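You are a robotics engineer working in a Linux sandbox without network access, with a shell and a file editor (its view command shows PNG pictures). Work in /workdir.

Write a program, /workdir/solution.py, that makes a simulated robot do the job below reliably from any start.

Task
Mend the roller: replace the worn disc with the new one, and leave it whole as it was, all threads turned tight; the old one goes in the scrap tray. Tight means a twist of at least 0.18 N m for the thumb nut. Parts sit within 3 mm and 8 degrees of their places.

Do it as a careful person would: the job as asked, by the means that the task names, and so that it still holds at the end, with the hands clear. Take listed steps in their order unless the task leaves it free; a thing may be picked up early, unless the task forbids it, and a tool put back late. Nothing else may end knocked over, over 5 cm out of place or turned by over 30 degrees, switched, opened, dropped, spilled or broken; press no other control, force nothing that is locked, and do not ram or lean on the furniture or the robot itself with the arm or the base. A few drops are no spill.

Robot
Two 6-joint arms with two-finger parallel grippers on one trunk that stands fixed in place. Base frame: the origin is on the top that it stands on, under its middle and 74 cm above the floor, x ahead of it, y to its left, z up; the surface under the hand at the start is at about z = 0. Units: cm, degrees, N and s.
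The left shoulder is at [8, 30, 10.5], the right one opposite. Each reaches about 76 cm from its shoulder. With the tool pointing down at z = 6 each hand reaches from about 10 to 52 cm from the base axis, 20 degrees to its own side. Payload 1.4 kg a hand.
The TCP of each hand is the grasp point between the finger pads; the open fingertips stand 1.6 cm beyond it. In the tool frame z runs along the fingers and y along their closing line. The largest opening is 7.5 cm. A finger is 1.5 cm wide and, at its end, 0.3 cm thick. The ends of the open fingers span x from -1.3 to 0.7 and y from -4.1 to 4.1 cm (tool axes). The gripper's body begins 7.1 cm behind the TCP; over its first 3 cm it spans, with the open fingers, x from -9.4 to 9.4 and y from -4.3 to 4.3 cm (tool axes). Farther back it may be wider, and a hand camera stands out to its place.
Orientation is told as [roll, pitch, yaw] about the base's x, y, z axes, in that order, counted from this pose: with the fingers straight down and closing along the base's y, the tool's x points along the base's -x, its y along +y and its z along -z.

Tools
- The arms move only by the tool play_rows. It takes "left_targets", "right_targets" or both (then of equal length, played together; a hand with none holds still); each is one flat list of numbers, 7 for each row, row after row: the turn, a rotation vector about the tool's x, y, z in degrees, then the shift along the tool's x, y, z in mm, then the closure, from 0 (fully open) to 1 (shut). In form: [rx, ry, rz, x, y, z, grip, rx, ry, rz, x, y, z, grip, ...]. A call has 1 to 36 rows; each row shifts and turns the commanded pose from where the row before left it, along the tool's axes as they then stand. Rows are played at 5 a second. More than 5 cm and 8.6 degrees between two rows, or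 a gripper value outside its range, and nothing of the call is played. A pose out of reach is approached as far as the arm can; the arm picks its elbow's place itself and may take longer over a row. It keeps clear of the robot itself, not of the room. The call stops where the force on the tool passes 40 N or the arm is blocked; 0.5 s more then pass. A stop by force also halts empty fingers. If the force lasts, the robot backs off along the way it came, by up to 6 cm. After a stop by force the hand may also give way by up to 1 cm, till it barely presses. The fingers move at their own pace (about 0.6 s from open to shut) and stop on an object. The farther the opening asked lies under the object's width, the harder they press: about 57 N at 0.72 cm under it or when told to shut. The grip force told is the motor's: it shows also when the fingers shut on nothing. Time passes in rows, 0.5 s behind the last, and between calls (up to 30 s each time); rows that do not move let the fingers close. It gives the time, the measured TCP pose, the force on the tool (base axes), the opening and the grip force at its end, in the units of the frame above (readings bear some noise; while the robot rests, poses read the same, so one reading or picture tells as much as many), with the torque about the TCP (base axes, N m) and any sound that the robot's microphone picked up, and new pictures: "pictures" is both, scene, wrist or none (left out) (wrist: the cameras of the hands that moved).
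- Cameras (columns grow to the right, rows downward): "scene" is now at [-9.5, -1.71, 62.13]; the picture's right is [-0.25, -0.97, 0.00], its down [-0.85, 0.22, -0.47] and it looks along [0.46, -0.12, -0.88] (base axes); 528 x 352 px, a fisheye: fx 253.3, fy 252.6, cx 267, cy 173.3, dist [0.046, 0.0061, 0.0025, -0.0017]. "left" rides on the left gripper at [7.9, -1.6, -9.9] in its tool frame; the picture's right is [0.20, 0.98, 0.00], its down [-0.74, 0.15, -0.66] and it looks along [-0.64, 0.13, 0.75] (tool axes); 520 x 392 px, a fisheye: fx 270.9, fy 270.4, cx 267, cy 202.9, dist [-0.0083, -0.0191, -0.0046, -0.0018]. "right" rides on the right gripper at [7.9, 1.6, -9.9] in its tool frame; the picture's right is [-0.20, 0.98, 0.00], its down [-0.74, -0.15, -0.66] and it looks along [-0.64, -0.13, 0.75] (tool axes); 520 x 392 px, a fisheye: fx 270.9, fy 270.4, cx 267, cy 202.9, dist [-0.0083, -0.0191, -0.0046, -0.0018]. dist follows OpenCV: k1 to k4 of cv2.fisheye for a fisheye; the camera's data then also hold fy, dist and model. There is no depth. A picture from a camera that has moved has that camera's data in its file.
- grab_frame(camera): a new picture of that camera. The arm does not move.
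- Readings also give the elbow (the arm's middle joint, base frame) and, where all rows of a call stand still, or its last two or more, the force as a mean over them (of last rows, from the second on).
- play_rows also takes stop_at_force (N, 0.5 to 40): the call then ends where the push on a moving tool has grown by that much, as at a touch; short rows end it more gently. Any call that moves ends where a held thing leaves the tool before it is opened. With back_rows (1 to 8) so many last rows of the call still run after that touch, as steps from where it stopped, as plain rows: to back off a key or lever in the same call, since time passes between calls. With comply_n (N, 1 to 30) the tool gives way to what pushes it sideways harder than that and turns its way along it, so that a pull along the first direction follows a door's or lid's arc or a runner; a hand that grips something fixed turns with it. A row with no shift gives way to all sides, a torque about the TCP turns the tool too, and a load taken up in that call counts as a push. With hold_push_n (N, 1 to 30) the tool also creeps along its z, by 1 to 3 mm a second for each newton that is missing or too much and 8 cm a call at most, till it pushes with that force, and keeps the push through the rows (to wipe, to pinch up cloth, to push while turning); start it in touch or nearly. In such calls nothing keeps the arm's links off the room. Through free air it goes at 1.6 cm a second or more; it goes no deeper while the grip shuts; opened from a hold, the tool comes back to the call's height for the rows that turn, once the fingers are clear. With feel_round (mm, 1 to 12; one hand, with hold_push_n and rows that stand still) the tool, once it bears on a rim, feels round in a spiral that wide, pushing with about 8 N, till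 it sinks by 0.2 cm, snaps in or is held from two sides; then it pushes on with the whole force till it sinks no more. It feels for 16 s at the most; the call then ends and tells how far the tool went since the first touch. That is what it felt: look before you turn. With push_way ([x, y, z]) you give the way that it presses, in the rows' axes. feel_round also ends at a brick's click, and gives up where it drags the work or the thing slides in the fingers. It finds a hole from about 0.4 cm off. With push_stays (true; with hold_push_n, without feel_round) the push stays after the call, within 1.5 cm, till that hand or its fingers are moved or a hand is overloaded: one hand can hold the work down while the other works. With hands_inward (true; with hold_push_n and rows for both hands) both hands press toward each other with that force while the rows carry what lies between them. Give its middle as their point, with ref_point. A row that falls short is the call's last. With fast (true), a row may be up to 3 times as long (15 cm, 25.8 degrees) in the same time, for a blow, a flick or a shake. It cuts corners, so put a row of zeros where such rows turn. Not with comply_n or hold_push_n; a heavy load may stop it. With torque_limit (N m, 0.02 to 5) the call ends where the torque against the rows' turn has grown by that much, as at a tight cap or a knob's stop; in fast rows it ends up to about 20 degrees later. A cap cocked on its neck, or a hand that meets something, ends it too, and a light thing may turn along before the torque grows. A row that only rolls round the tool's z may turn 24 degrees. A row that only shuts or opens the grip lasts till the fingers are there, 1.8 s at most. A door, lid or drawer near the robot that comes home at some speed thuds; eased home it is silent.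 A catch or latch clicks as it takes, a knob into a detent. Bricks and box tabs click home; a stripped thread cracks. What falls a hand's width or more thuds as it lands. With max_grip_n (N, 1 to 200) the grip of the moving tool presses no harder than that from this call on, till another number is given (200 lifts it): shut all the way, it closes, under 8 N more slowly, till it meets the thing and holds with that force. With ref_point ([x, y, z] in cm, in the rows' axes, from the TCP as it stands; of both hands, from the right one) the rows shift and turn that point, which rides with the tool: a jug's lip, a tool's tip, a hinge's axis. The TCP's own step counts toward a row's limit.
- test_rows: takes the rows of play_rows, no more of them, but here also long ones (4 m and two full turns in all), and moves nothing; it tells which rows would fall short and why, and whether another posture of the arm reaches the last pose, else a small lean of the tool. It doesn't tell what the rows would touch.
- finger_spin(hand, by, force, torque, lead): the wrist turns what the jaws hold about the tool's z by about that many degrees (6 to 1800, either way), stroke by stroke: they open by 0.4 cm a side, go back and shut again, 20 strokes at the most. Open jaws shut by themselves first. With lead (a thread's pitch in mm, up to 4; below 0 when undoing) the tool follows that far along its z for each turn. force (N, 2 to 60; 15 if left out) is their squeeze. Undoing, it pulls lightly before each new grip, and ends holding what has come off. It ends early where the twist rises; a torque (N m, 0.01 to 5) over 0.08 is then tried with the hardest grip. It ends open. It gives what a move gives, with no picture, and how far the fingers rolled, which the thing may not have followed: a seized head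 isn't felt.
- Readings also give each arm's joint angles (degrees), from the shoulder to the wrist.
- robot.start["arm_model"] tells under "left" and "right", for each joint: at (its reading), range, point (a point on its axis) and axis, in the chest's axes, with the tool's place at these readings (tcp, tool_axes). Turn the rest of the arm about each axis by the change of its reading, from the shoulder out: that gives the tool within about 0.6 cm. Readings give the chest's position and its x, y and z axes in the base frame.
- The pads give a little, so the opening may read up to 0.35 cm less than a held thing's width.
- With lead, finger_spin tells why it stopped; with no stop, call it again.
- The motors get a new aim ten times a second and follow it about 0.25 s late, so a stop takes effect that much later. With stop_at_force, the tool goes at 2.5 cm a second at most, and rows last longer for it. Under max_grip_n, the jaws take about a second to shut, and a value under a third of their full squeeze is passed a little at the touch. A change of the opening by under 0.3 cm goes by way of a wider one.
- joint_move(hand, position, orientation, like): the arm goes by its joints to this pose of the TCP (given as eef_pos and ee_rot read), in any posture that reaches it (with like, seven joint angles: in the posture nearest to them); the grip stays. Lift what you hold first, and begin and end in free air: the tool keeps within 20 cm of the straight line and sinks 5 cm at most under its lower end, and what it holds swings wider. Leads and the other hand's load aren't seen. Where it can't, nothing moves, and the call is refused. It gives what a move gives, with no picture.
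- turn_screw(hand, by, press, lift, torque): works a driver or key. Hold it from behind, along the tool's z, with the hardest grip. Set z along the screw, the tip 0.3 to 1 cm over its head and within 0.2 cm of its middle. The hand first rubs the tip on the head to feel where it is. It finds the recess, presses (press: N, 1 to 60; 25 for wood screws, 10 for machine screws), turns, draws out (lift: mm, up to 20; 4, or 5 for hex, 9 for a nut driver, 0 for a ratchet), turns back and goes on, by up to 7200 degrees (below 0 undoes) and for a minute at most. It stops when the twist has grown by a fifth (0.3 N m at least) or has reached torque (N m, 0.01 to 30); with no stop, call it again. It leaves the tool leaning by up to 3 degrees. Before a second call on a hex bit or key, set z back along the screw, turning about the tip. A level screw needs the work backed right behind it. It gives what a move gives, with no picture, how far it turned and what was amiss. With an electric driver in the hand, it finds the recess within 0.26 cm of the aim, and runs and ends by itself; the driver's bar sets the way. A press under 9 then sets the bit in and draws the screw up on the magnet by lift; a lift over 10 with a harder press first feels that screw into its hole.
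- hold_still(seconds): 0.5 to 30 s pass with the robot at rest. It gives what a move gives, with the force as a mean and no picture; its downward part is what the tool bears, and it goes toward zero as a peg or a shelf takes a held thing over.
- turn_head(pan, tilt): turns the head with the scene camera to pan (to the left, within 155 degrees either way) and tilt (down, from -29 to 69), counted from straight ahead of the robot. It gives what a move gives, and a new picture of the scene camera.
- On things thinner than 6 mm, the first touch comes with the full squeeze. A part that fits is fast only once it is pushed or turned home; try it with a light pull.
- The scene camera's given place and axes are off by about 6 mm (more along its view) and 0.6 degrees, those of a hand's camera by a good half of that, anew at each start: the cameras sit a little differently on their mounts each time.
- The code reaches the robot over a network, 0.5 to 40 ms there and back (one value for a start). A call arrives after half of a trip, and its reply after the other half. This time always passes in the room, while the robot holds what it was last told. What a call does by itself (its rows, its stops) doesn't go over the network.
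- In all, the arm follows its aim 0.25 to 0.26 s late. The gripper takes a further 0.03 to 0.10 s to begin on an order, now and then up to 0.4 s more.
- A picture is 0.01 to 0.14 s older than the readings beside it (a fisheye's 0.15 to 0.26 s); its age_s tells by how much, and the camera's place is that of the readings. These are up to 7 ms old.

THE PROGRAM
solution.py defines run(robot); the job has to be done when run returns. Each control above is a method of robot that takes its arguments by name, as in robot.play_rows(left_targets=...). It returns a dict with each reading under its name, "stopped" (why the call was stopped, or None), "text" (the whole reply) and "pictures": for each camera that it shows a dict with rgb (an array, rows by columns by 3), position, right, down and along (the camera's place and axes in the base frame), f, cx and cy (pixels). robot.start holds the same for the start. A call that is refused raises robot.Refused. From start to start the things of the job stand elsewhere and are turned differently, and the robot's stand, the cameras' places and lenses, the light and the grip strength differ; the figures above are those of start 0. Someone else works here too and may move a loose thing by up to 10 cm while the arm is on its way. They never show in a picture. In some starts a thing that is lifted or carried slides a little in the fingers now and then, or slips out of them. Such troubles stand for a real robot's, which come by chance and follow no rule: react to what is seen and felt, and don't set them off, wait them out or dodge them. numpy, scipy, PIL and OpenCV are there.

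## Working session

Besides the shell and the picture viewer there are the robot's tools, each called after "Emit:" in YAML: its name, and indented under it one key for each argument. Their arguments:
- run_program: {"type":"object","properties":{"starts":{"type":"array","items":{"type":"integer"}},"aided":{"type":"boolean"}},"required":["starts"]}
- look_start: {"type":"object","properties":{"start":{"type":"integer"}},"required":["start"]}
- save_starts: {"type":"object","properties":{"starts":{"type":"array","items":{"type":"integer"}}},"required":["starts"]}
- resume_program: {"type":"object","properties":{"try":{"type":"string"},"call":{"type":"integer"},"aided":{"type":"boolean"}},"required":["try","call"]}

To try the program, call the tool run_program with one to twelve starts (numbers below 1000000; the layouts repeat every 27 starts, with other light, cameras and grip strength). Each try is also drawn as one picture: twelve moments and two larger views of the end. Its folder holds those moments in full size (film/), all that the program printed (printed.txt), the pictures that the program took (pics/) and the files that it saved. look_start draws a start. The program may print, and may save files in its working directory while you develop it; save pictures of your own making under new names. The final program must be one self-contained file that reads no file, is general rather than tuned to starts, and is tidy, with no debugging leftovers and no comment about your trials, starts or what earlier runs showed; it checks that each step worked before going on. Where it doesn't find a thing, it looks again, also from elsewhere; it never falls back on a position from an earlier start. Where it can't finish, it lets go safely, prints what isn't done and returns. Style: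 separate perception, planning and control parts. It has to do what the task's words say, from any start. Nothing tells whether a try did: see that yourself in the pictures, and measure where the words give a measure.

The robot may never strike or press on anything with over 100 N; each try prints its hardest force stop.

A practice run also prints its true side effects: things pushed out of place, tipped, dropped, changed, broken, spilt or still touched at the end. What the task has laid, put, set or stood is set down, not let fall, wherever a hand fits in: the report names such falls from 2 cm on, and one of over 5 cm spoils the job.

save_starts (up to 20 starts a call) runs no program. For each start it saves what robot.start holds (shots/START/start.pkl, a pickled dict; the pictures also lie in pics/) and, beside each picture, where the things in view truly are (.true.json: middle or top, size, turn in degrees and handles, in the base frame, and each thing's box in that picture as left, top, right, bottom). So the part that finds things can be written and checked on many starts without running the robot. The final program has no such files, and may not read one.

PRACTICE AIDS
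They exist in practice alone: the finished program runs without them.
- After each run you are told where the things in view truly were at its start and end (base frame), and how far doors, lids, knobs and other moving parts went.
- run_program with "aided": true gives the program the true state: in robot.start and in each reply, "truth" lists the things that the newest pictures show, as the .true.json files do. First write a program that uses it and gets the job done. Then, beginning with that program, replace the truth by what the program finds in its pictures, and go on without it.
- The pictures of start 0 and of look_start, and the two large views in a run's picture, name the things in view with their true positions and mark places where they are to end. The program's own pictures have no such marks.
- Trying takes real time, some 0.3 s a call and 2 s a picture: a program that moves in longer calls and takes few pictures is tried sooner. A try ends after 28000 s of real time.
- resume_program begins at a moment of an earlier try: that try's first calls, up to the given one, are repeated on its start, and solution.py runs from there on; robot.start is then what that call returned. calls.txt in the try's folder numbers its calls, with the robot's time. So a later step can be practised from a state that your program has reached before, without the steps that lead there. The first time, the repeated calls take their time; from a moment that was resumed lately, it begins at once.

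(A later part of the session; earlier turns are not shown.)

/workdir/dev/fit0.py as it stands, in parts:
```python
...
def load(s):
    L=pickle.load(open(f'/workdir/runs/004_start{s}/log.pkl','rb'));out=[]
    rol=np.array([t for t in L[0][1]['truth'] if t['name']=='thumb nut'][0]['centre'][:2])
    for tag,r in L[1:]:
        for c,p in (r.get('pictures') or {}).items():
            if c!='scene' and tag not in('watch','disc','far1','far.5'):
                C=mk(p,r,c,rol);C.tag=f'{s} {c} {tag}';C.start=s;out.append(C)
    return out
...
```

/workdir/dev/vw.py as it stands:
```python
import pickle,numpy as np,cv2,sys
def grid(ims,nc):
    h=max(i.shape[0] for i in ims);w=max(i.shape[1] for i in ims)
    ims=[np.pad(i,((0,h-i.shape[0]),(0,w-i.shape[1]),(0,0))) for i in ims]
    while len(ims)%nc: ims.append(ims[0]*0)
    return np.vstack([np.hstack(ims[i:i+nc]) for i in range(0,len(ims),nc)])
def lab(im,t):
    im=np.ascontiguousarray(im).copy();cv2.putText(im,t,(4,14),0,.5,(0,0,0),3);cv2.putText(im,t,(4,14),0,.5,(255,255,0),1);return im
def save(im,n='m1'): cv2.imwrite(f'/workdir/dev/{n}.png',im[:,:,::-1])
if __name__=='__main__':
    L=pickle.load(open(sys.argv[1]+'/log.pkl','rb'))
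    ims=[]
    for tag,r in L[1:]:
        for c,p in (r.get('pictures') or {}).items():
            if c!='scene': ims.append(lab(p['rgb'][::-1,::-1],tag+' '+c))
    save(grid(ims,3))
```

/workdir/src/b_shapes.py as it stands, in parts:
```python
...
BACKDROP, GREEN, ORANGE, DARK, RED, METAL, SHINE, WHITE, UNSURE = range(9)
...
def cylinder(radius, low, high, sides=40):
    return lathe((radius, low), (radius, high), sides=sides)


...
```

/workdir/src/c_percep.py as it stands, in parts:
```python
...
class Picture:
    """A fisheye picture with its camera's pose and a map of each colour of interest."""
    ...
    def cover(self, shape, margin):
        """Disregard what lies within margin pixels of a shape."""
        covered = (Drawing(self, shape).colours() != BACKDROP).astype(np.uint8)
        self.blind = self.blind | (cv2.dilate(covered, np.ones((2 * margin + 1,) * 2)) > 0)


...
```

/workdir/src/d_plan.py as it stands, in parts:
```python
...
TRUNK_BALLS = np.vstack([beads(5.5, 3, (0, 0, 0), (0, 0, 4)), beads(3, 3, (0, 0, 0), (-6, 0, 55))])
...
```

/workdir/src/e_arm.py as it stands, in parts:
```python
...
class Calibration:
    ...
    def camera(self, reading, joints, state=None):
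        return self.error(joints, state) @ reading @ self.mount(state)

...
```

```bash
cd /workdir; for s in 0 5 11 19; do echo == $s; cut -c1-220 runs/009_start$s/notes.txt | grep -v TRUTH | head -30; done
```

```text
== 0
[1]   . play_r l t1 [27.33, 29.71, 14.29] [-0.1, -1.2, 0.1] F [0.6, 0.3, 0.3] T [-0.02, 0.0, 0.0] w 7.51 0.00
[1] route 7 3.11
[2]   . play_r l t3 [24.93, 43.13, 15.86] [0.1, -10.5, 34.2] F [1.0, 0.7, 0.8] T [-0.03, 0.02, 0.0] w 7.51 0.10
[3]   . play_r r t4 [27.32, -29.68, 14.31] [0.1, -1.1, 0.1] F [1.8, 0.8, 1.1] T [-0.02, 0.0, 0.01] w 7.51 0.10
[3] route 7 3.10
[4]   . play_r r t6 [24.66, -43.11, 15.71] [-0.3, -10.5, -34.8] F [-0.2, 0.8, -0.8] T [0.02, 0.01, -0.02] w 7.51 0.10
[5]   . turn_head
[5] leaflet 0.09 [ 56.    39.25   0.     0.     0.   -30.  ]
[6]   . turn_head
[6] leaflet 0.15 [ 57.25 -21.5    0.     0.     0.     0.  ]
[7]   . turn_head
[7] leaflet 0.73 [36.75 27.25  0.    0.    0.    0.  ]
[7] tray 85 0.92 [20.87 25.28 -0.44  0.02  0.11 67.97]
[7] TROUBLE Traceback (most recent call last):
  File "solution.py", line 1597, in run
    step()
    ~~~~^^
  File "solution.py", line 1223, in survey
    raise Trouble("the roller or the scrap tray was not found")
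<run_path>.Trouble: the roller or the scrap tray was not found

== 5
[1]   . play_r l t2 [27.39, 29.66, 14.35] [-0.2, -1.0, -0.2] F [2.3, 0.5, 1.0] T [-0.02, 0.0, -0.05] w 7.50 0.10
[1] route 7 3.14
[2]   . play_r l t4 [24.71, 43.19, 15.96] [0.1, -11.0, 34.7] F [0.5, -1.1, 0.3] T [-0.02, 0.02, 0.04] w 7.50 0.10
[3]   . play_r r t4 [27.3, -29.83, 14.4] [-0.3, -1.2, -0.1] F [1.6, -0.1, 0.4] T [-0.01, 0.01, 0.02] w 7.50 0.10
[3] route 7 3.10
[4]   . play_r r t6 [24.8, -43.02, 15.89] [-0.1, -10.5, -34.5] F [0.2, -0.8, 0.2] T [0.01, 0.0, 0.03] w 7.50 0.10
[5]   . turn_head
[5] leaflet 0.45 [59.25 31.    0.    0.    0.    0.  ]
[6]   . turn_head
[7]   . turn_head
[7] tray 74 0.79 [ 16.42  12.42  -0.36   0.11   0.   111.16]
[7] TROUBLE Traceback (most recent call last):
  File "solution.py", line 1597, in run
    step()
    ~~~~^^
  File "solution.py", line 1223, in survey
    raise Trouble("the roller or the scrap tray was not found")
<run_path>.Trouble: the roller or the scrap tray was not found

== 11
[1]   . play_r l t2 [27.46, 29.7, 14.44] [-0.2, -0.8, 0.2] F [1.8, -1.2, 1.3] T [-0.01, 0.01, 0.03] w 7.49 0.10
[1] route 7 3.18
[2]   . play_r l t3 [24.77, 43.17, 15.95] [0.3, -11.0, 34.8] F [0.3, 0.5, 1.0] T [-0.02, 0.02, 0.01] w 7.49 0.10
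[3]   . play_r r t4 [27.42, -29.66, 14.34] [0.2, -1.1, -0.2] F [1.3, 0.0, 0.3] T [0.01, -0.04, 0.01] w 7.49 0.10
[3] route 7 3.15
[4]   . play_r r t6 [24.95, -43.16, 15.88] [0.1, -10.7, -34.9] F [0.9, -0.5, 0.2] T [0.03, 0.02, 0.01] w 7.49 0.10
[5]   . turn_head
[5] leaflet 0.09 [ 56.  -35.5   0.    0.    0.   30. ]
[6]   . turn_head
[6] stand 0.16 19 0.21 [ 44.22 -17.28  -0.     0.    -0.   -31.98]
[6] leaflet 0.79 [ 37.25 -22.5    0.     0.     0.    -8.  ]
[7]   . turn_head
[7] tray 85 0.99 [ 28.43  30.36  -0.26   0.2   -0.01 117.39]
[7] TROUBLE Traceback (most recent call last):
  File "solution.py", line 1597, in run
    step()
    ~~~~^^
  File "solution.py", line 1223, in survey
    raise Trouble("the roller or the scrap tray was not found")
<run_path>.Trouble: the roller or the scrap tray was not found

== 19
[1]   . play_r l t2 [27.46, 29.62, 14.4] [0.0, -1.3, -0.1] F [1.5, -0.6, 0.1] T [-0.03, -0.05, -0.01] w 7.51 0.00
[1] route 7 3.19
[2]   . play_r l t3 [24.87, 43.24, 15.79] [0.3, -10.7, 34.9] F [-0.4, -0.6, -0.4] T [-0.03, 0.07, -0.01] w 7.51 0.00
[3]   . play_r r t5 [27.33, -29.76, 14.36] [0.0, -0.9, 0.2] F [1.1, 0.7, 1.3] T [-0.03, -0.01, 0.01] w 7.51 0.00
[3] route 7 3.11
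[4]   . play_r r t7 [24.98, -43.12, 15.87] [-0.2, -10.6, -34.6] F [0.9, 0.2, 0.5] T [0.05, 0.0, 0.0] w 7.51 0.10
[5]   . turn_head
[5] leaflet 0.03 [ 59.5 -52.    0.    0.    0.    0. ]
[6]   . turn_head
[6] leaflet 0.80 [ 40.  -17.5   0.    0.    0.   -2. ]
[7]   . turn_head
[7] tray 83 0.90 [24.64 21.18 -0.38  0.12  0.06 78.4 ]
[7] TROUBLE Traceback (most recent call last):
  File "solution.py", line 1597, in run
    step()
    ~~~~^^
  File "solution.py", line 1223, in survey
    raise Trouble("the roller or the scrap tray was not found")
<run_path>.Trouble: the roller or the scrap tray was not found
```

View /workdir/runs/009_start13/film.png

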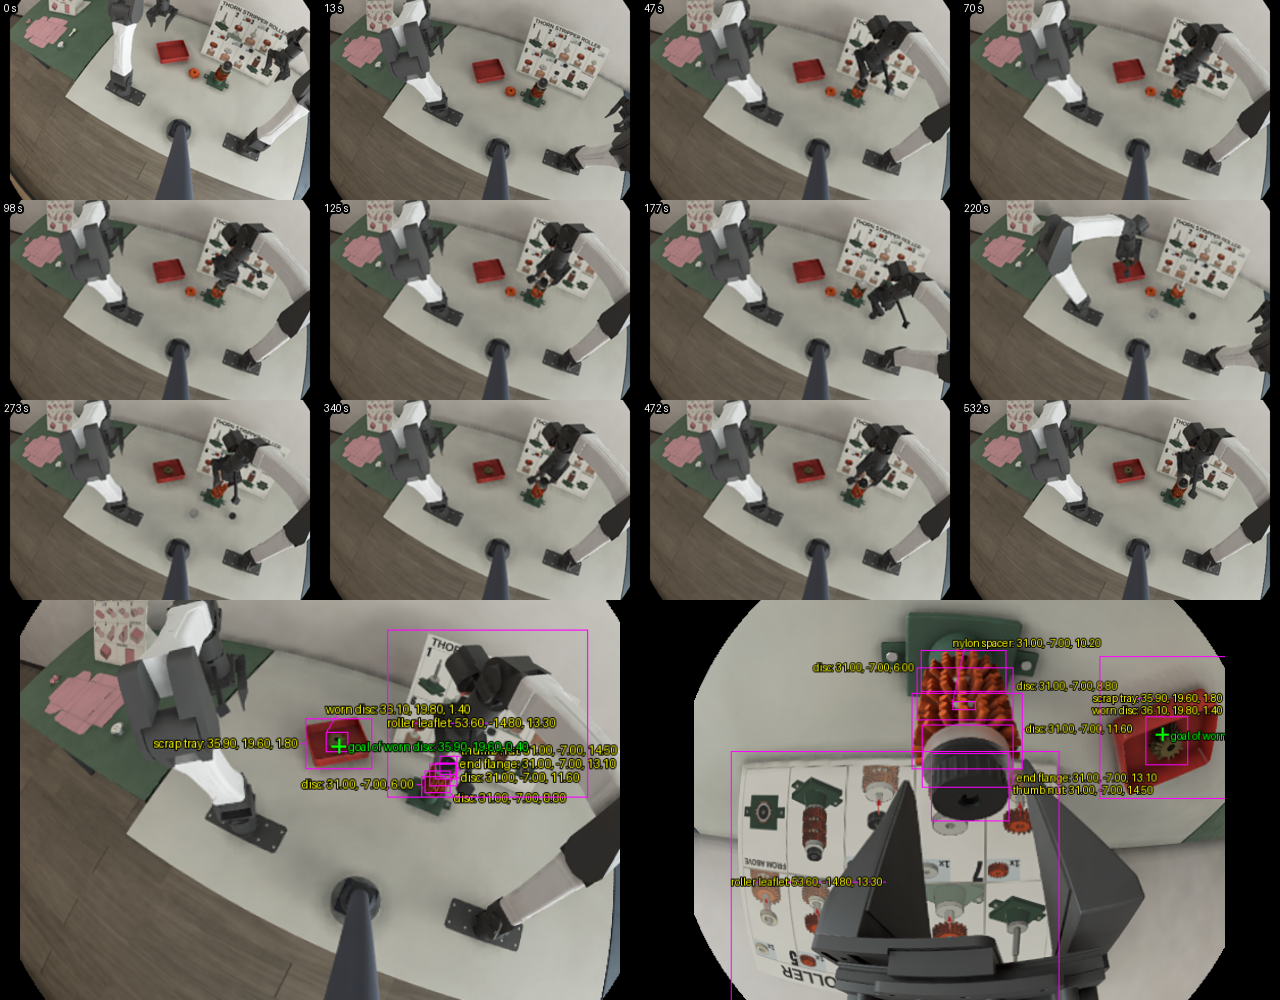

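```bash
cd /workdir/dev; cat sol.py pics.py; cat > t_mask.py <<'E'
from sol import *
import pickle
L=pickle.load(open('../runs/009_start0/log.pkl','rb'))
ims=[]
for n,kw,r in L:
    if n=='turn_head':
        p=Picture(r['pictures']['scene']); print(p.camera[:3,3])
        p.cover([(DARK, cylinder(radius, -radius, radius, 8) + centre) for *centre, radius in TRUNK_BALLS],0)
        im=p.rgb.copy(); im[p.blind]=im[p.blind]*0.5+np.array([0,0,120]); ims.append(im)
cv2.imwrite('m1.png',np.hstack(ims)[...,::-1])
E
python3 t_mask.py
```

```text
# offline import of the dev build's parts
import sys,glob,pickle,json;sys.path.insert(0,'/workdir/dev')
from vw import *
import os
for f in ['a_geom','b_shapes']+[os.path.basename(x)[:-3] for x in sorted(glob.glob('/workdir/src/c_*.py'))]+['d_plan','e_arm']+['f_job']*os.path.exists('/workdir/src/f_job.py'): exec(compile(open(f'/workdir/src/{f}.py').read(),f'/workdir/src/{f}.py','exec'))
np.set_printoptions(precision=2,suppress=True,linewidth=220)
NOTES=[];VERB=[0]
def note(*a):
    NOTES.append(a)
    if VERB[0]: print(*[('%.2f'%x if isinstance(x,(float,np.floating)) else x) for x in a])
def _pp(T): return np.r_[T[:3, 3], Rotation.from_matrix(T[:3, :3]).as_euler('xyz', degrees=True)]
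def _tp(T): return np.r_[T[:3, 3], Rotation.from_matrix(T[:3, :3] @ TOOL_DOWN).as_euler('xyz', degrees=True)]
pp,tp=_pp,_tp
def shot(s): return pickle.load(open(f'/workdir/shots/{s}/start.pkl','rb')),json.load(open(f'/workdir/shots/{s}/pics/000_scene.true.json'))['things']
def overlay(pic,shape,centre,hw=(60,60),z=3,count=None,text='',flip=True):
    c=pic.project(centre);x0,y0=int(c[0]-hw[0]),int(c[1]-hw[1])
    im=np.pad(pic.rgb,((300,300),(300,300),(0,0)))[300+y0:300+y0+2*hw[1],300+x0:300+x0+2*hw[0]]
    im=cv2.resize(im,None,fx=z,fy=z,interpolation=cv2.INTER_CUBIC)
    if shape:
        for p in Drawing(pic,shape).outline(count or len(shape)).pixels[::2]: cv2.circle(im,tuple(np.round(((p-[x0,y0]+.5)*z-.5)*8).astype(int)),6,(0,255,255),-1,16,3)
    return lab(im[::-1,::-1] if flip else im,text)
def looks(run):
    """(index, picture, info, truth poses in the program's frame)"""
    L=pickle.load(open(f'/workdir/runs/{run}/log.pkl','rb'));C=pickle.load(open(f'/workdir/runs/{run}/cams.pkl','rb'))
    rol=[t for t in shot(int(run.split('start')[1].split('_')[0])%27)[1] if t['name']=='thumb nut'][0]['centre']
    for i,c in C.items():
        p=Picture(L[i][2]['pictures'][c['side']]);p.camera=c['mount'];p.cover(finger_shape(c['opening'])+[(DARK,box(1.9,7,-7.5,-7.1))],3);p.camera=c['camera']
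        W=c['stand']@inverse(upright(rol));T={}
        for t in L[i][2].get('truth') or []:
            if 'centre' not in t or t['name']=='nylon spacer' or (t['name']=='disc' and t['centre'][2] in(6.0,8.8) and t['yaw']==-90): continue
            T['new disc' if t['name']=='disc' else t['name']]=W@upright(t['centre'],t['centre'][2]-{'disc':1,'worn disc':1,'thumb nut':.9,'end flange':.5}.get(t['name'],t['centre'][2]),t['yaw']+90)
        yield i,p,c,T
# pics.py run ncols scale idx...
from sol import *
L=pickle.load(open('/workdir/runs/'+sys.argv[1]+'/log.pkl','rb'))
idx=[int(a) for a in sys.argv[4:]] or [i for i,l in enumerate(L) if i and l[2].get('pictures')]
if len(idx)==1 and idx[0]<0: idx=[i for i,l in enumerate(L) if i>=-idx[0] and l[2].get('pictures')]
ims=[]
for i in idx:
    for c,p in L[i][2]['pictures'].items():
        im=p['rgb'] if c=='scene' else p['rgb'][::-1,::-1]
        ims.append(lab(cv2.resize(im,None,fx=float(sys.argv[3]),fy=float(sys.argv[3]),interpolation=cv2.INTER_AREA if float(sys.argv[3])<1 else cv2.INTER_CUBIC),'%d %s'%(i,c)))
save(grid(ims,int(sys.argv[2])));print(idx)
[-9.04 -0.01 62.35]
[-9.91 -2.83 62.12]
[-9.91  2.83 62.12]
```

View /workdir/dev/m1.png

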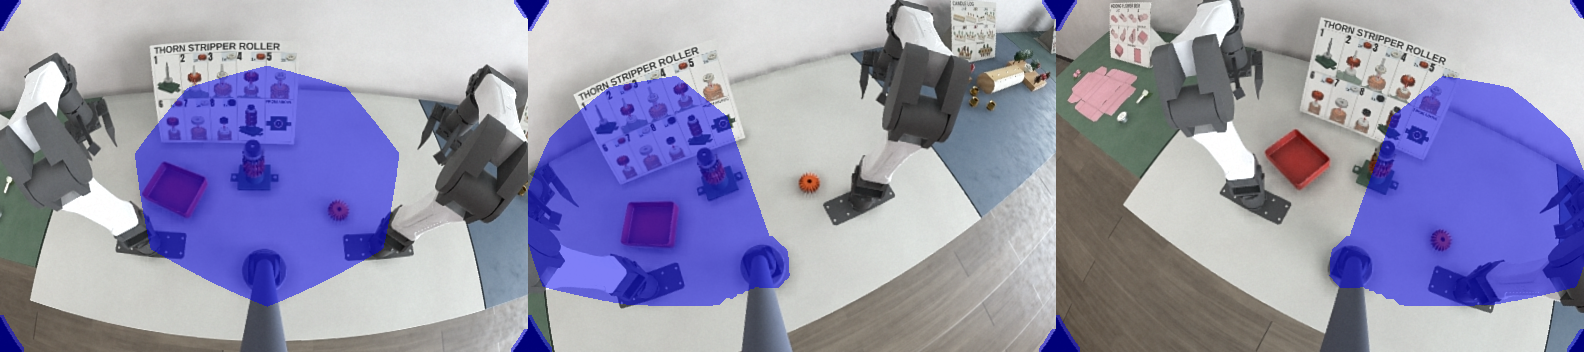

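```bash
cd /workdir; n=$(grep -n 'CHECKPOINT 7' runs/009_start13/notes.txt | cut -d: -f1); tail -n +$n runs/009_start13/notes.txt | cut -c1-200 | grep -v register | head -130
```

```text
[226] CHECKPOINT 7 call 226
[226] pick right (np.float64(31.07787130538988), 15) 2.01
[227]   . play_r r t311 [30.83, -7.18, 18.64] [-1.4, -16.9, 43.6] F [-0.02, -0.15, 0.01] T [-0.01, -0.04, -0.01] w 5.43 0.10
[227] route 9 0.11
[228]   . play_r r t313 [25.3, -18.57, 8.93] [-1.6, -15.4, 32.2] F [0.2, 1.0, 0.1] T [0.02, 0.03, -0.02] w 5.43 0.10
[229]   . play_r r t314 [25.3, -18.58, 8.92] [-1.6, -15.3, 32.2] F [0.57, 0.22, 0.09] T [0.03, -0.03, 0.04] w 5.43 0.00
[229] fit thumb nut 81 0.94 1.00 [ 26.13 -18.02  -0.04  -0.07  -0.04  86.13] [ 0.03 -0.14 -0.04] 
[230]   . play_r r t315 [25.35, -18.81, 5.01] [-1.5, -15.7, 32.1] F [-0.6, 0.1, 0.4] T [-0.03, -0.01, -0.03] w 5.43 0.00
[231]   . play_r r t316 [25.35, -18.82, 5.01] [-1.5, -15.7, 32.1] F [0.18, -0.27, 0.08] T [-0.02, 0.01, 0.02] w 5.43 0.10
[231] fit thumb nut 98 0.96 1.00 [ 26.1  -18.04  -0.01  -0.31  -0.16  86.13] [-0.03 -0.02  0.03] 
[232]   . play_r r t317 [25.38, -18.84, 2.57] [-1.6, -15.7, 32.2] F [-0.3, -0.3, 0.9] T [-0.02, 0.03, 0.03] w 5.43 0.00
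[233]   . play_r r t318 [25.4, -18.87, 2.57] [-1.5, -15.7, 32.1] F [0.12, 0.26, 0.4] T [-0.01, 0.04, -0.01] w 5.43 0.10
[233] fit thumb nut 101 0.89 1.00 [ 26.05 -18.04   0.03  -0.43  -0.2   86.13] [-0.05  0.01  0.04] 
[234]   . play_r r t319 [25.35, -18.82, 2.07] [-1.1, -15.4, 31.9] F [-1.0, 0.5, 1.9] T [-0.03, -0.02, 0.0] w 5.43 0.00
[235]   . play_r r t320 [25.25, -18.8, 2.02] [-1.1, -15.2, 31.9] F [0.12, 0.07, 0.22] T [0.03, -0.01, 0.01] w 3.27 55.70
[236]   . play_r r t322 [25.28, -18.93, 8.87] [-1.1, -14.9, 31.7] F [-0.6, 1.0, -2.5] T [0.02, 0.01, -0.01] w 3.27 55.60
[236] route 9 0.16
[237]   . play_r r t324 [31.09, -7.4, 18.67] [-0.8, -15.4, 42.9] F [-2.3, -1.7, -1.1] T [-0.03, 0.03, -0.02] w 3.27 55.80
[238]   . play_r r t325 [30.96, -7.17, 18.64] [-0.9, -15.6, 43.3] F [0.3, 0.6, 0.4] T [0.0, 0.06, 0.05] w 3.27 56.00
[239]   . play_r r t325 [30.95, -7.17, 18.64] [-0.8, -15.6, 43.3] F [0.44, 0.09, 0.15] T [-0.03, 0.03, 0.01] w 3.27 55.70
[239]      TRUTH thumb nut [31.2, -7.1, 17.5] -105.00 0
[239] fit thumb nut 48 1.00 1.00 [31.85 -6.49 16.61 -0.36 -0.46 97.55] [0.05 0.01 0.02] 
[239] held [31.85 -6.49 16.61 -0.36 -0.46 97.55] off axis [ 0.1  -0.13 16.61]
[240]   . play_r r t326 [30.89, -7.08, 17.86] [-0.8, -15.1, 43.3] F [-0.7, -1.2, -2.0] T [-0.04, -0.01, 0.01] w 3.27 55.80
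[241]   . play_r r t327 [30.91, -7.04, 17.69] [-0.8, -15.2, 43.3] F [1.3, 1.4, 1.5] T [-0.05, 0.01, 0.0] w 3.27 55.50
[241] sink [ 0.02 -0.01  1.04] 0.00
[242]   . play_r r t328 [30.88, -7.03, 17.52] [-0.8, -15.1, 43.3] F [1.7, 0.4, 0.9] T [0.0, 0.02, 0.0] w 3.27 55.30
[242] sink [-0.01  0.    0.87] 0.00
[243]   . play_r r t328 [30.9, -7.04, 17.22] [-0.8, -14.9, 43.3] F [0.9, 0.6, 0.4] T [-0.04, 0.01, -0.01] w 3.27 55.30
[243] sink [ 0.01 -0.01  0.56] 0.00
[244]   . play_r r t329 [30.81, -6.93, 17.05] [-0.8, -14.9, 43.4] F [1.1, 0.4, 0.1] T [-0.01, 0.03, 0.0] w 3.27 55.30
[244] sink [-0.09  0.11  0.39] 0.00
[245]   . play_r r t330 [30.83, -6.95, 16.91] [-1.3, -14.8, 43.5] F [0.7, -0.2, 0.7] T [0.03, 0.05, 0.01] w 3.27 55.30
[245] sink [-0.07  0.09  0.25] 0.00
[246]   . play_r r t331 [30.78, -7.0, 16.79] [-1.3, -14.7, 43.5] F [-0.4, 0.5, 1.1] T [-0.01, 0.01, 0.02] w 3.27 55.80
[246] sink [-0.12  0.05  0.13] 0.00
[247]   . play_r r t331 [30.88, -7.1, 16.62] [-1.2, -15.0, 43.4] F [1.8, 1.5, 0.9] T [-0.02, 0.02, 0.01] w 3.27 55.30
[247] sink [-0.03 -0.05 -0.05] 0.00
[247] probe (0, 0, 0) 14.55
[248]   . play_r r t332 [30.88, -7.08, 16.43] [-1.2, -14.9, 43.4] F [0.7, -0.2, 1.8] T [0.2, 0.05, 0.05] w 3.27 55.80
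[248] sink [-0.03 -0.03  0.51] 0.00
[249]   . play_r r t333 [30.93, -7.15, 16.41] [-1.2, -15.4, 43.4] F [0.9, 1.7, 3.7] T [-0.45, 0.09, 0.01] w 3.27 55.80
[249] sink [ 0.01 -0.09  0.48] 0.27
[250]   . play_r r t334 [30.92, -7.14, 16.39] [-1.2, -15.8, 43.4] F [1.0, 2.1, 6.4] T [-0.53, 0.1, -0.01] w 3.27 55.60
[250] sink [ 0.   -0.08  0.46] 0.55
[251]   . play_r r t336 [31.15, -6.85, 16.42] [-1.1, -14.6, 107.0] F [-2.0, 2.0, -1.7] T [-0.01, -0.14, -0.79] w 3.27 55.20
[252]   . play_r r t340 [31.1, -6.83, 16.39] [0.5, -17.2, -23.7] F [2.0, 2.1, -0.6] T [-0.95, 0.39, 0.07] w 3.27 55.00
[252] stroke 0 True 134.78 14.35 [32.06 -6.48 14.35 -1.1  -0.92 30.85]
[253]   . play_r r t342 [30.92, -6.7, 16.43] [0.7, -16.5, -23.5] F [-0.2, -0.9, 0.0] T [-0.03, -0.03, 0.0] w 5.47 0.00
[254]   . play_r r t344 [31.17, -7.05, 16.47] [-1.3, -14.1, 111.6] F [-0.3, -1.6, -0.9] T [0.03, 0.03, 0.01] w 5.47 0.10
[255]   . play_r r t344 [31.18, -7.08, 16.49] [-1.4, -14.1, 111.6] F [-0.7, -0.55, -0.62] T [0.04, 0.0, -0.03] w 5.47 0.10
[255]      TRUTH thumb nut [31.0, -7.0, 15.2] 130.00 0
[256]   . play_r r t345 [31.24, -7.1, 16.52] [-1.5, -14.2, 111.7] F [-0.8, 0.3, -0.2] T [-0.01, -0.01, 0.0] w 5.47 0.00
[257]   . play_r r t346 [31.29, -7.18, 16.47] [-1.2, -14.1, 111.6] F [-0.7, -0.8, -1.0] T [-0.01, -0.01, -0.03] w 5.47 0.10
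[258]   . play_r r t348 [31.32, -7.13, 16.5] [-1.2, -14.0, 111.6] F [0.2, -0.06, 0.49] T [-0.11, 0.22, -0.04] w 3.38 14.30
[259]   . play_r r t352 [30.93, -6.78, 16.44] [0.5, -16.4, -24.2] F [-0.8, -0.9, 1.6] T [-0.05, -0.01, -0.02] w 3.38 14.60
[259] stroke 1 True 135.26 14.30 [ 31.78  -6.36  14.31   0.44  -0.04 -24.7 ]
[260]   . play_r r t353 [30.89, -6.78, 16.53] [0.5, -16.2, -24.1] F [-0.7, -0.9, -1.4] T [0.02, 0.0, 0.0] w 5.47 0.10
[261]   . play_r r t355 [31.26, -7.16, 16.52] [-1.2, -13.9, 111.6] F [-1.2, -0.8, -0.9] T [-0.02, 0.03, 0.0] w 5.47 0.00
[262]   . play_r r t356 [31.3, -7.21, 16.55] [-1.3, -13.9, 111.7] F [-0.83, -0.52, -0.41] T [-0.01, 0.01, 0.01] w 5.47 0.10
[262]      TRUTH thumb nut [31.0, -7.0, 15.1] -5.00 0
[263]   . play_r r t357 [31.24, -7.12, 16.51] [-1.3, -13.9, 111.8] F [-0.5, 0.9, 1.3] T [-0.02, 0.01, 0.02] w 5.47 0.00
[264]   . play_r r t358 [31.35, -7.09, 16.29] [-1.4, -14.2, 111.4] F [0.0, 0.2, 0.2] T [-0.02, 0.0, -0.01] w 5.47 0.00
[265]   . play_r r t358 [31.31, -7.07, 16.31] [-1.0, -14.0, 111.4] F [-0.9, -0.6, -1.4] T [0.03, 0.02, -0.07] w 5.47 0.00
[266]   . play_r r t361 [31.28, -7.05, 16.24] [-0.9, -14.2, 111.4] F [-0.31, -0.16, 0.07] T [0.02, 0.01, 0.01] w 3.34 14.40
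[267]   . play_r r t363 [30.9, -6.7, 16.19] [0.4, -16.2, -24.3] F [-0.4, -0.5, 2.4] T [-0.05, 0.03, 0.04] w 3.34 14.50
[267] stroke 2 True 135.39 14.26 [ 31.74  -6.28  14.06   0.35   0.15 -24.84]
[268]   . play_r r t364 [30.97, -6.68, 16.34] [0.4, -16.2, -24.4] F [-0.4, -0.7, 0.3] T [-0.01, -0.04, -0.01] w 5.43 0.10
[269]   . play_r r t366 [31.26, -7.19, 16.44] [-1.1, -14.1, 111.2] F [-2.3, -1.4, -1.3] T [0.05, -0.02, -0.02] w 5.43 0.00
[270]   . play_r r t367 [31.27, -7.18, 16.44] [-1.2, -14.1, 111.4] F [-0.94, -0.61, -0.55] T [0.0, 0.0, -0.02] w 5.43 0.00
[270]      TRUTH thumb nut [31.0, -7.0, 15.1] -141.00 0
[271]   . play_r r t368 [31.27, -7.18, 16.45] [-1.2, -14.1, 111.4] F [0.0, -0.4, -0.6] T [-0.01, -0.04, 0.01] w 5.43 0.10
[272]   . play_r r t368 [31.29, -7.18, 16.39] [-1.1, -14.1, 111.3] F [-1.3, -0.9, 0.5] T [0.0, 0.01, -0.01] w 5.43 0.00
[273]   . play_r r t370 [31.32, -7.15, 16.42] [-1.3, -14.1, 111.7] F [0.07, 0.14, 0.47] T [-0.13, 0.21, 0.06] w 3.38 14.10
[274]   . play_r r t373 [30.85, -6.69, 16.36] [0.5, -16.0, -24.0] F [-0.7, 0.4, 1.5] T [-0.03, 0.01, 0.09] w 3.38 14.30
[274] stroke 3 True 135.04 14.21 [ 31.67  -6.25  14.24   0.47   0.34 -24.48]
[275]   . play_r r t374 [30.88, -6.77, 16.36] [0.4, -15.9, -23.8] F [-0.1, 0.2, -0.7] T [0.0, 0.02, -0.01] w 5.43 0.00
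[276]   . play_r r t376 [31.27, -7.19, 16.45] [-1.3, -13.8, 111.5] F [-2.1, -1.3, -1.7] T [0.0, -0.05, 0.0] w 5.43 0.10
[277]   . play_r r t377 [31.27, -7.19, 16.46] [-1.3, -13.8, 111.7] F [-1.0, -0.55, -0.37] T [-0.02, -0.03, -0.02] w 5.43 0.00
[277]      TRUTH thumb nut [31.0, -7.0, 15.0] 84.00 0
[278]   . play_r r t377 [31.26, -7.14, 16.37] [-1.2, -14.0, 111.6] F [0.3, 0.8, -0.1] T [-0.04, -0.01, -0.02] w 5.43 0.10
[279]   . play_r r t378 [31.27, -7.09, 16.33] [-1.1, -14.0, 111.7] F [-0.1, -0.1, -0.3] T [-0.01, 0.01, 0.01] w 5.43 0.10
[280]   . play_r r t380 [31.28, -7.05, 16.34] [-1.1, -14.2, 111.4] F [-0.55, -0.23, 0.09] T [0.03, -0.06, 0.0] w 3.31 14.20
[281]   . play_r r t383 [30.98, -6.77, 16.29] [0.8, -16.4, -24.3] F [1.9, 1.1, 3.1] T [-0.25, 0.18, 0.06] w 3.31 14.60
[281] stroke 4 True 135.25 14.16 [ 31.81  -6.33  14.16   0.77  -0.06 -24.7 ]
[282]   . play_r r t384 [30.92, -6.71, 16.34] [0.4, -16.3, -24.0] F [0.0, -0.8, -1.4] T [0.01, -0.01, -0.02] w 5.43 0.10
[283]   . play_r r t386 [31.28, -7.11, 16.29] [-1.3, -14.0, 111.7] F [-0.8, -0.4, 0.7] T [0.03, 0.01, -0.04] w 5.43 0.10
[284]   . play_r r t388 [31.27, -7.07, 16.29] [-1.2, -14.0, 111.6] F [-0.2, -0.09, -0.08] T [0.08, -0.2, -0.01] w 3.38 9.60
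[285]   . play_r r t390 [30.89, -6.7, 16.22] [0.5, -16.1, -24.1] F [0.1, 0.6, 2.9] T [-0.06, 0.09, 0.03] w 3.38 10.40
[285] stroke 5 True 135.17 14.12 [ 31.72  -6.28  14.09   0.48   0.24 -24.61]
[286]   . play_r r t392 [30.92, -6.78, 16.33] [0.1, -16.0, -24.0] F [-0.1, -0.2, -0.7] T [0.01, -0.02, -0.02] w 5.40 0.00
[287]   . play_r r t394 [31.23, -7.12, 16.32] [-1.3, -14.2, 111.3] F [-1.3, -0.2, -1.3] T [0.03, -0.03, -0.01] w 5.40 0.10
[288]   . play_r r t396 [31.26, -7.03, 16.31] [-1.1, -14.1, 111.7] F [-0.44, -0.39, -0.06] T [0.0, -0.06, -0.02] w 3.31 15.90
[289]   . play_r r t398 [30.96, -6.74, 16.23] [0.8, -16.4, -24.4] F [-1.0, -0.5, -0.1] T [-0.02, -0.01, 0.04] w 3.31 12.10
[289] stroke 6 True 135.39 14.07 [ 31.81  -6.32  14.1    0.76  -0.06 -24.83]
[290]   . play_r r t400 [30.89, -6.79, 16.31] [0.5, -16.4, -24.2] F [-0.5, 0.1, -0.4] T [0.01, 0.01, -0.04] w 5.43 0.00
[291]   . play_r r t402 [31.15, -7.12, 16.23] [-1.3, -14.2, 111.4] F [-0.8, -1.1, -0.7] T [-0.02, -0.03, 0.0] w 5.43 0.10
[292]   . play_r r t404 [31.27, -7.05, 16.25] [-1.4, -14.1, 111.9] F [-0.39, -0.19, 0.04] T [0.01, -0.01, -0.01] w 3.38 13.90
[293]   . play_r r t406 [30.92, -6.72, 16.19] [0.7, -16.4, -24.3] F [-0.7, -0.5, 1.4] T [-0.18, -0.02, 0.06] w 3.38 14.30
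[293] stroke 7 True 135.32 14.02 [ 31.77  -6.3   14.06   0.67  -0.06 -24.76]
[294]   . play_r r t407 [30.89, -6.77, 16.19] [0.5, -16.4, -24.3] F [-1.0, -0.3, 0.1] T [0.04, -0.02, 0.02] w 5.47 0.00
[295]   . play_r r t409 [31.16, -7.2, 16.14] [-1.1, -14.0, 111.3] F [-1.1, -0.7, -1.1] T [-0.01, -0.01, -0.03] w 5.47 0.10
[296]   . play_r r t412 [31.28, -7.1, 16.18] [-1.6, -14.0, 111.8] F [-0.04, 0.02, 0.01] T [-0.02, 0.03, 0.03] w 3.31 8.60
[297]   . play_r r t414 [30.96, -6.77, 16.09] [0.8, -16.4, -24.2] F [-0.6, -1.4, -0.2] T [0.02, -0.06, 0.09] w 3.34 9.00
[297] stroke 8 True 135.19 13.97 [ 31.81  -6.35  13.96   0.77  -0.06 -24.63]
[298]   . play_r r t415 [30.9, -6.7, 16.18] [0.4, -16.3, -24.0] F [-0.2, 0.1, -0.6] T [0.03, 0.0, 0.01] w 5.40 0.10
[299]   . play_r r t417 [31.27, -7.11, 16.22] [-1.3, -14.1, 111.7] F [-1.6, -1.2, -1.6] T [0.0, 0.01, -0.03] w 5.40 0.10
[300]   . play_r r t418 [31.27, -7.08, 16.22] [-1.2, -14.1, 111.7] F [-0.69, -0.62, -0.63] T [0.01, -0.03, -0.02] w 5.40 0.00
[300]      TRUTH thumb nut [31.0, -7.0, 14.8] 125.00 0
[301]   . play_r r t419 [31.28, -7.09, 16.21] [-1.2, -14.1, 111.7] F [0.9, 0.4, 1.2] T [0.02, 0.01, -0.01] w 5.40 0.10
[302]   . play_r r t419 [31.37, -7.13, 15.96] [-1.2, -14.1, 111.4] F [0.6, -0.4, -0.9] T [-0.01, 0.01, 0.02] w 5.40 0.10
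[303]   . play_r r t420 [31.33, -7.11, 15.96] [-1.2, -14.1, 111.4] F [0.4, 0.5, 0.1] T [0.01, -0.05, 0.02] w 5.40 0.00
[304]   . play_r r t422 [31.29, -7.16, 16.06] [-1.1, -14.0, 111.5] F [-0.29, -0.21, -0.27] T [-0.01, -0.01, 0.0] w 3.38 14.80
[305]   . play_r r t425 [30.85, -6.68, 15.98] [0.7, -16.4, -24.1] F [-1.5, -2.0, 0.3] T [0.01, -0.08, 0.07] w 3.38 15.50
[305] stroke 9 True 135.09 13.93 [ 31.69  -6.25  13.85   0.68  -0.07 -24.53]
[306]   . play_r r t426 [30.86, -6.69, 16.06] [0.0, -16.2, -23.9] F [0.8, -1.2, -1.0] T [0.03, 0.02, -0.03] w 5.47 0.10
[307]   . play_r r t428 [31.25, -7.14, 16.16] [-1.3, -14.1, 111.3] F [-0.6, -0.4, -0.2] T [-0.01, -0.01, -0.03] w 5.47 0.00
[308]   . play_r r t430 [31.3, -7.09, 16.19] [-1.3, -14.0, 111.8] F [-0.19, -0.01, -0.13] T [0.1, -0.1, -0.02] w 3.31 15.90
[309]   . play_r r t433 [30.96, -6.77, 16.15] [0.5, -16.4, -24.0] F [-0.1, -0.7, -0.3] T [-0.25, 0.15, 0.07] w 3.31 16.30
[309] stroke 10 True 135.06 13.88 [ 31.8   -6.35  14.02   0.49  -0.07 -24.5 ]
[310]   . play_r r t434 [30.86, -6.76, 16.19] [0.3, -16.3, -23.9] F [-0.6, -0.5, -0.7] T [-0.01, 0.0, -0.02] w 5.47 0.10
[311]   . play_r r t436 [31.11, -7.01, 16.06] [-1.4, -14.0, 111.5] F [0.2, 0.7, -1.0] T [0.0, 0.0, 0.01] w 5.47 0.00
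[312]   . play_r r t438 [31.25, -6.99, 16.08] [-1.5, -14.1, 111.7] F [-0.33, -0.16, -0.08] T [0.04, -0.06, -0.03] w 3.38 13.20
[313]   . play_r r t440 [30.96, -6.75, 16.03] [0.5, -16.4, -24.2] F [-1.4, -0.9, -0.4] T [-0.08, 0.1, 0.07] w 3.38 13.20
[313] stroke 11 True 135.26 13.83 [ 31.8   -6.33  13.9    0.49  -0.07 -24.71]
[314]   . play_r r t441 [30.95, -6.81, 16.04] [0.4, -16.2, -24.0] F [-0.1, -0.6, -0.6] T [0.03, 0.0, -0.05] w 5.43 0.00
[315]   . play_r r t443 [31.13, -7.07, 16.07] [-1.4, -13.9, 111.4] F [0.9, 0.3, 0.2] T [0.01, 0.0, -0.05] w 5.43 0.00
[316]   . play_r r t445 [31.28, -7.07, 15.99] [-1.4, -14.1, 111.8] F [-0.46, -0.3, -0.14] T [0.1, -0.1, 0.02] w 3.31 14.00
[317]   . play_r r t448 [30.95, -6.75, 15.94] [0.6, -16.6, -24.1] F [1.1, 0.3, 2.1] T [-0.15, 0.11, 0.06] w 3.31 14.40
[317] stroke 12 True 135.13 13.79 [ 31.8   -6.33  13.81   0.58  -0.27 -24.58]
```

```bash
cd /workdir; n=$(grep -n 'stroke 14' runs/009_start13/notes.txt | cut -d: -f1); tail -n +$n runs/009_start13/notes.txt | cut -c1-230 | grep -v register | sed 's/  . play_r//' | head -130
```

```text
[325] stroke 14 True 135.07 13.69 [ 31.69  -6.28  13.74   0.77  -0.27 -24.52]
[326]  r t464 [30.79, -6.74, 15.85] [0.2, -16.4, -23.9] F [-0.7, -0.7, 0.1] T [0.04, -0.01, 0.0] w 5.40 0.00
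[327]  r t466 [31.27, -7.09, 15.79] [-1.5, -14.2, 111.6] F [1.6, 1.5, 0.6] T [0.0, 0.04, -0.01] w 5.40 0.00
[328]  r t468 [31.28, -7.1, 15.8] [-1.4, -14.1, 111.7] F [-0.6, -0.16, -0.02] T [0.1, -0.2, 0.0] w 3.38 14.80
[329]  r t470 [30.84, -6.65, 15.76] [0.6, -16.7, -24.3] F [0.5, 0.9, 2.1] T [0.02, 0.05, 0.05] w 3.38 14.80
[329] stroke 15 True 135.33 13.65 [ 31.69  -6.24  13.63   0.57  -0.37 -24.78]
[330]  r t472 [30.87, -6.73, 15.88] [0.4, -16.6, -24.1] F [-1.4, -1.5, -0.1] T [0.01, 0.0, 0.02] w 5.43 0.10
[331]  r t474 [31.11, -7.12, 15.92] [-1.1, -14.1, 111.4] F [-1.6, -0.8, -1.2] T [-0.04, -0.04, -0.02] w 5.43 0.00
[332]  r t476 [31.27, -7.03, 15.91] [-1.4, -14.0, 111.7] F [-0.11, 0.27, 0.1] T [0.15, -0.16, -0.03] w 3.31 14.60
[333]  r t478 [31.04, -6.88, 15.9] [-1.5, -16.8, 41.9] F [-0.4, 0.8, -1.0] T [-0.04, -0.03, -0.17] w 3.34 9.00 stopped in row 7 (right hand): the torque grew by the amount asked; the commanded pose is now the measured on
[333] stroke 16 False 69.51 13.60 [31.81 -6.2  13.73 -0.2  -1.08 41.05]
[334]  r t479 [30.84, -7.05, 15.83] [-1.2, -15.6, 42.4] F [-0.7, -0.6, -0.1] T [-0.01, -0.03, 0.0] w 5.40 0.10
[335]  r t480 [30.98, -7.06, 15.69] [-1.8, -14.9, 73.9] F [1.3, 1.8, -0.2] T [-0.01, 0.03, -0.03] w 5.40 0.00
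[336]  r t480 [31.05, -7.1, 15.72] [-1.8, -14.8, 73.9] F [-0.3, 0.07, -0.2] T [-0.02, -0.03, 0.01] w 5.40 0.10
[336]      TRUTH thumb nut [31.0, -7.0, 14.5] -165.00 0
[337]  r t482 [31.14, -7.12, 15.69] [-1.6, -14.8, 74.2] F [-1.13, -0.31, -0.07] T [0.01, -0.04, -0.01] w 3.27 55.80
[338]  r t483 [31.13, -7.12, 15.69] [-1.6, -14.8, 74.0] F [0.08, -0.28, 0.48] T [-0.1, -0.54, 0.1] w 3.27 55.80
[338] tighten 30.00 0.10 [ 31.66  -6.63  15.53  -0.12 -14.84  73.14]
[339]  r t484 [31.13, -7.12, 15.69] [-1.6, -14.8, 73.9] F [1.73, -0.82, 0.12] T [-0.04, 0.08, 0.4] w 3.27 55.80
[339] tighten 28.50 0.40 [ 31.66  -6.63  15.53  -0.12 -14.84  73.04]
[340]  r t485 [31.12, -7.12, 15.69] [-1.7, -14.8, 73.8] F [1.49, -0.74, 0.89] T [-0.01, -0.22, 0.58] w 3.27 56.00
[340] tighten 27.00 0.58 [ 31.65  -6.63  15.53  -0.22 -14.83  72.94]
[341]  r t486 [30.96, -7.01, 15.71] [-1.4, -14.9, 74.7] F [-1.4, -1.2, 0.1] T [0.02, -0.03, 0.02] w 5.47 0.10
[342]  r t487 [30.9, -7.07, 18.7] [-1.2, -14.8, 75.0] F [-1.6, -1.4, -0.8] T [0.04, -0.03, -0.05] w 5.47 0.00
[343]  r t488 [30.9, -7.07, 18.71] [-1.2, -14.8, 75.0] F [-0.4, -0.74, -0.94] T [0.01, 0.01, 0.02] w 5.47 0.10
[343]      TRUTH thumb nut [31.0, -7.0, 14.5] -166.00 0
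[343] fit thumb nut 63 0.65 1.00 [31.73 -6.35 13.55  0.11 -0.06 -0.08] [-0.02  0.   -0.05] 
[343] CHECKPOINT 8 call 343
[343] route 20 0.30
[344]  r t493 [24.57, -44.3, 15.66] [-1.5, -9.9, -32.9] F [1.5, -0.1, 1.4] T [0.0, -0.01, -0.01] w 5.47 0.10
[344] CHECKPOINT 9 call 344
[344] OVERTIGHTEN
[345]  r t493 [24.57, -44.29, 15.64] [-1.5, -9.9, -32.9] F [0.85, -0.19, 0.71] T [0.0, 0.05, 0.01] w 5.47 0.00
[345] route 17 0.30
[346]  r t497 [30.92, -7.04, 18.79] [-1.0, -15.7, 43.4] F [-0.4, 0.4, 0.4] T [0.0, 0.04, 0.01] w 5.47 0.00
[347]  r t498 [30.91, -7.04, 18.78] [-1.0, -15.7, 43.5] F [0.5, 0.02, 0.6] T [0.02, 0.02, -0.01] w 5.47 0.10
[348]  r t499 [31.1, -6.85, 15.81] [-1.3, -15.1, 43.6] F [0.2, 0.3, -0.4] T [0.0, 0.01, 0.02] w 5.47 0.10
[349]  r t500 [31.23, -7.07, 15.67] [-1.4, -14.2, 93.5] F [0.8, -0.6, -0.9] T [0.0, 0.02, -0.01] w 5.47 0.10
[350]  r t501 [31.22, -7.06, 15.67] [-1.4, -14.1, 93.6] F [-0.36, -0.42, -0.12] T [-0.04, -0.01, -0.02] w 5.47 0.10
[351]  r t502 [31.27, -7.12, 15.68] [-1.4, -14.2, 93.6] F [-0.1, 1.2, 0.0] T [0.01, 0.0, -0.01] w 5.47 0.10
[352]  r t503 [31.22, -7.09, 15.66] [-1.2, -14.4, 93.6] F [-0.06, 0.08, 0.05] T [0.0, -0.16, 0.04] w 3.34 55.80
[353]  r t504 [31.23, -7.1, 15.67] [-1.2, -14.3, 93.3] F [2.34, -0.09, 2.02] T [0.01, 0.46, 0.6] w 3.34 55.90
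[354]  r t505 [31.22, -7.1, 15.67] [-1.2, -14.3, 93.2] F [2.2, -0.61, 1.12] T [0.05, 0.15, 0.58] w 3.34 56.10
[355]  r t506 [31.26, -7.13, 15.66] [-1.5, -14.2, 91.3] F [1.82, 0.05, 1.22] T [0.01, 0.38, 0.92] w 3.34 55.90
[356]  r t507 [31.24, -7.1, 15.66] [-1.7, -14.6, 87.4] F [1.81, -0.06, 0.76] T [-0.03, 0.08, 0.87] w 3.34 56.00
[357]  r t508 [31.2, -6.99, 15.66] [-1.9, -14.7, 82.4] F [3.42, 1.15, 1.46] T [-0.1, 0.5, 0.7] w 3.31 54.70
[358]  r t510 [31.22, -6.96, 15.67] [-1.7, -14.9, 77.4] F [1.83, 0.13, 0.73] T [0.04, 0.12, 0.52] w 3.27 52.60
[359]  r t510 [31.22, -6.96, 15.67] [-1.7, -14.9, 77.3] F [0.06, 0.59, -0.05] T [0.08, -0.19, 0.51] w 3.27 52.00
[360]  r t512 [31.21, -6.98, 15.67] [-1.8, -14.9, 75.4] F [1.07, 0.09, 0.25] T [0.01, -0.2, 0.84] w 3.27 51.30
[361]  r t513 [31.19, -7.04, 15.68] [-2.0, -14.9, 72.4] F [1.29, 0.39, 0.96] T [-0.05, -0.01, 1.0] w 3.27 51.70
[362]  r t514 [31.18, -7.12, 15.7] [-2.1, -14.7, 69.4] F [1.57, -1.06, 0.62] T [0.05, 0.26, 1.2] w 3.27 53.30
[363]  r t515 [31.2, -6.99, 15.69] [-2.2, -14.9, 64.8] F [2.11, -0.91, 0.08] T [-0.18, 0.19, 1.04] w 3.31 55.10
[364]  r t516 [31.2, -6.99, 15.69] [-2.2, -14.9, 64.6] F [1.37, -0.3, 0.07] T [-0.05, 0.07, 1.09] w 3.31 55.00
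[364]      TRUTH thumb nut [31.0, -7.0, 14.5] -168.00 0
[365]  r t517 [31.15, -7.07, 15.69] [-2.1, -14.9, 60.7] F [1.93, 0.54, 1.12] T [-0.11, 0.06, 1.04] w 3.34 56.30
[366]  r t518 [31.07, -7.17, 15.69] [-1.8, -14.9, 55.8] F [1.07, -0.52, 0.08] T [0.0, 0.29, 1.02] w 3.34 55.70
[367]  r t519 [31.11, -7.06, 15.69] [-1.8, -15.2, 50.5] F [1.91, 0.37, 0.86] T [-0.06, -0.02, 0.75] w 3.31 55.10
[368]  r t520 [31.18, -6.96, 15.66] [-1.6, -15.6, 45.3] F [0.96, -0.75, -0.01] T [-0.03, -0.2, 0.52] w 3.27 53.00
[369]  r t521 [31.18, -6.96, 15.66] [-1.6, -15.6, 45.2] F [0.0, -0.09, -0.07] T [-0.1, -0.15, 0.49] w 3.27 52.70
[369]      TRUTH thumb nut [31.0, -7.0, 14.5] -169.00 0
[370]  r t522 [31.16, -6.97, 15.67] [-1.8, -15.7, 43.4] F [1.72, 0.02, 2.37] T [-0.01, 0.01, 0.91] w 3.27 52.20
[371]  r t524 [31.14, -7.0, 15.67] [-1.7, -15.8, 40.1] F [1.05, 0.18, 1.12] T [-0.15, 0.18, 0.95] w 3.27 52.30
[372]  r t525 [31.1, -7.03, 15.68] [-1.7, -15.7, 37.3] F [2.49, -0.95, 1.42] T [0.09, 0.26, 1.17] w 3.27 53.50
[373]  r t526 [31.15, -6.95, 15.69] [-1.7, -16.1, 33.1] F [1.76, -0.95, 0.4] T [-0.04, 0.1, 1.08] w 3.31 54.70
[374]  r t526 [31.16, -6.96, 15.68] [-1.7, -16.1, 32.8] F [0.55, -0.07, 0.42] T [-0.04, 0.1, 1.17] w 3.31 54.20
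[374]      TRUTH thumb nut [31.0, -7.0, 14.5] -170.00 0
[375]  r t528 [31.04, -7.01, 15.65] [-1.5, -16.0, 28.1] F [0.38, -1.44, -0.15] T [0.02, 0.04, 1.02] w 3.34 55.60
[376]  r t529 [30.94, -7.05, 15.65] [-1.3, -15.9, 23.7] F [0.29, -1.49, 0.93] T [-0.03, -0.01, 0.95] w 3.34 55.70
[377]  r t530 [31.06, -6.94, 15.66] [-1.4, -16.1, 18.1] F [0.15, -1.39, -0.14] T [-0.1, 0.0, 0.7] w 3.31 55.00
[378]  r t531 [31.06, -6.94, 15.66] [-1.4, -16.1, 18.0] F [0.5, -0.32, 0.0] T [-0.12, 0.01, 0.68] w 3.31 55.40
[378]      TRUTH thumb nut [31.0, -7.0, 14.5] -171.00 0
[379]  r t532 [30.99, -7.07, 15.66] [-1.5, -15.8, 18.4] F [-0.9, -0.5, -0.7] T [0.0, -0.02, 0.04] w 5.40 0.20
```

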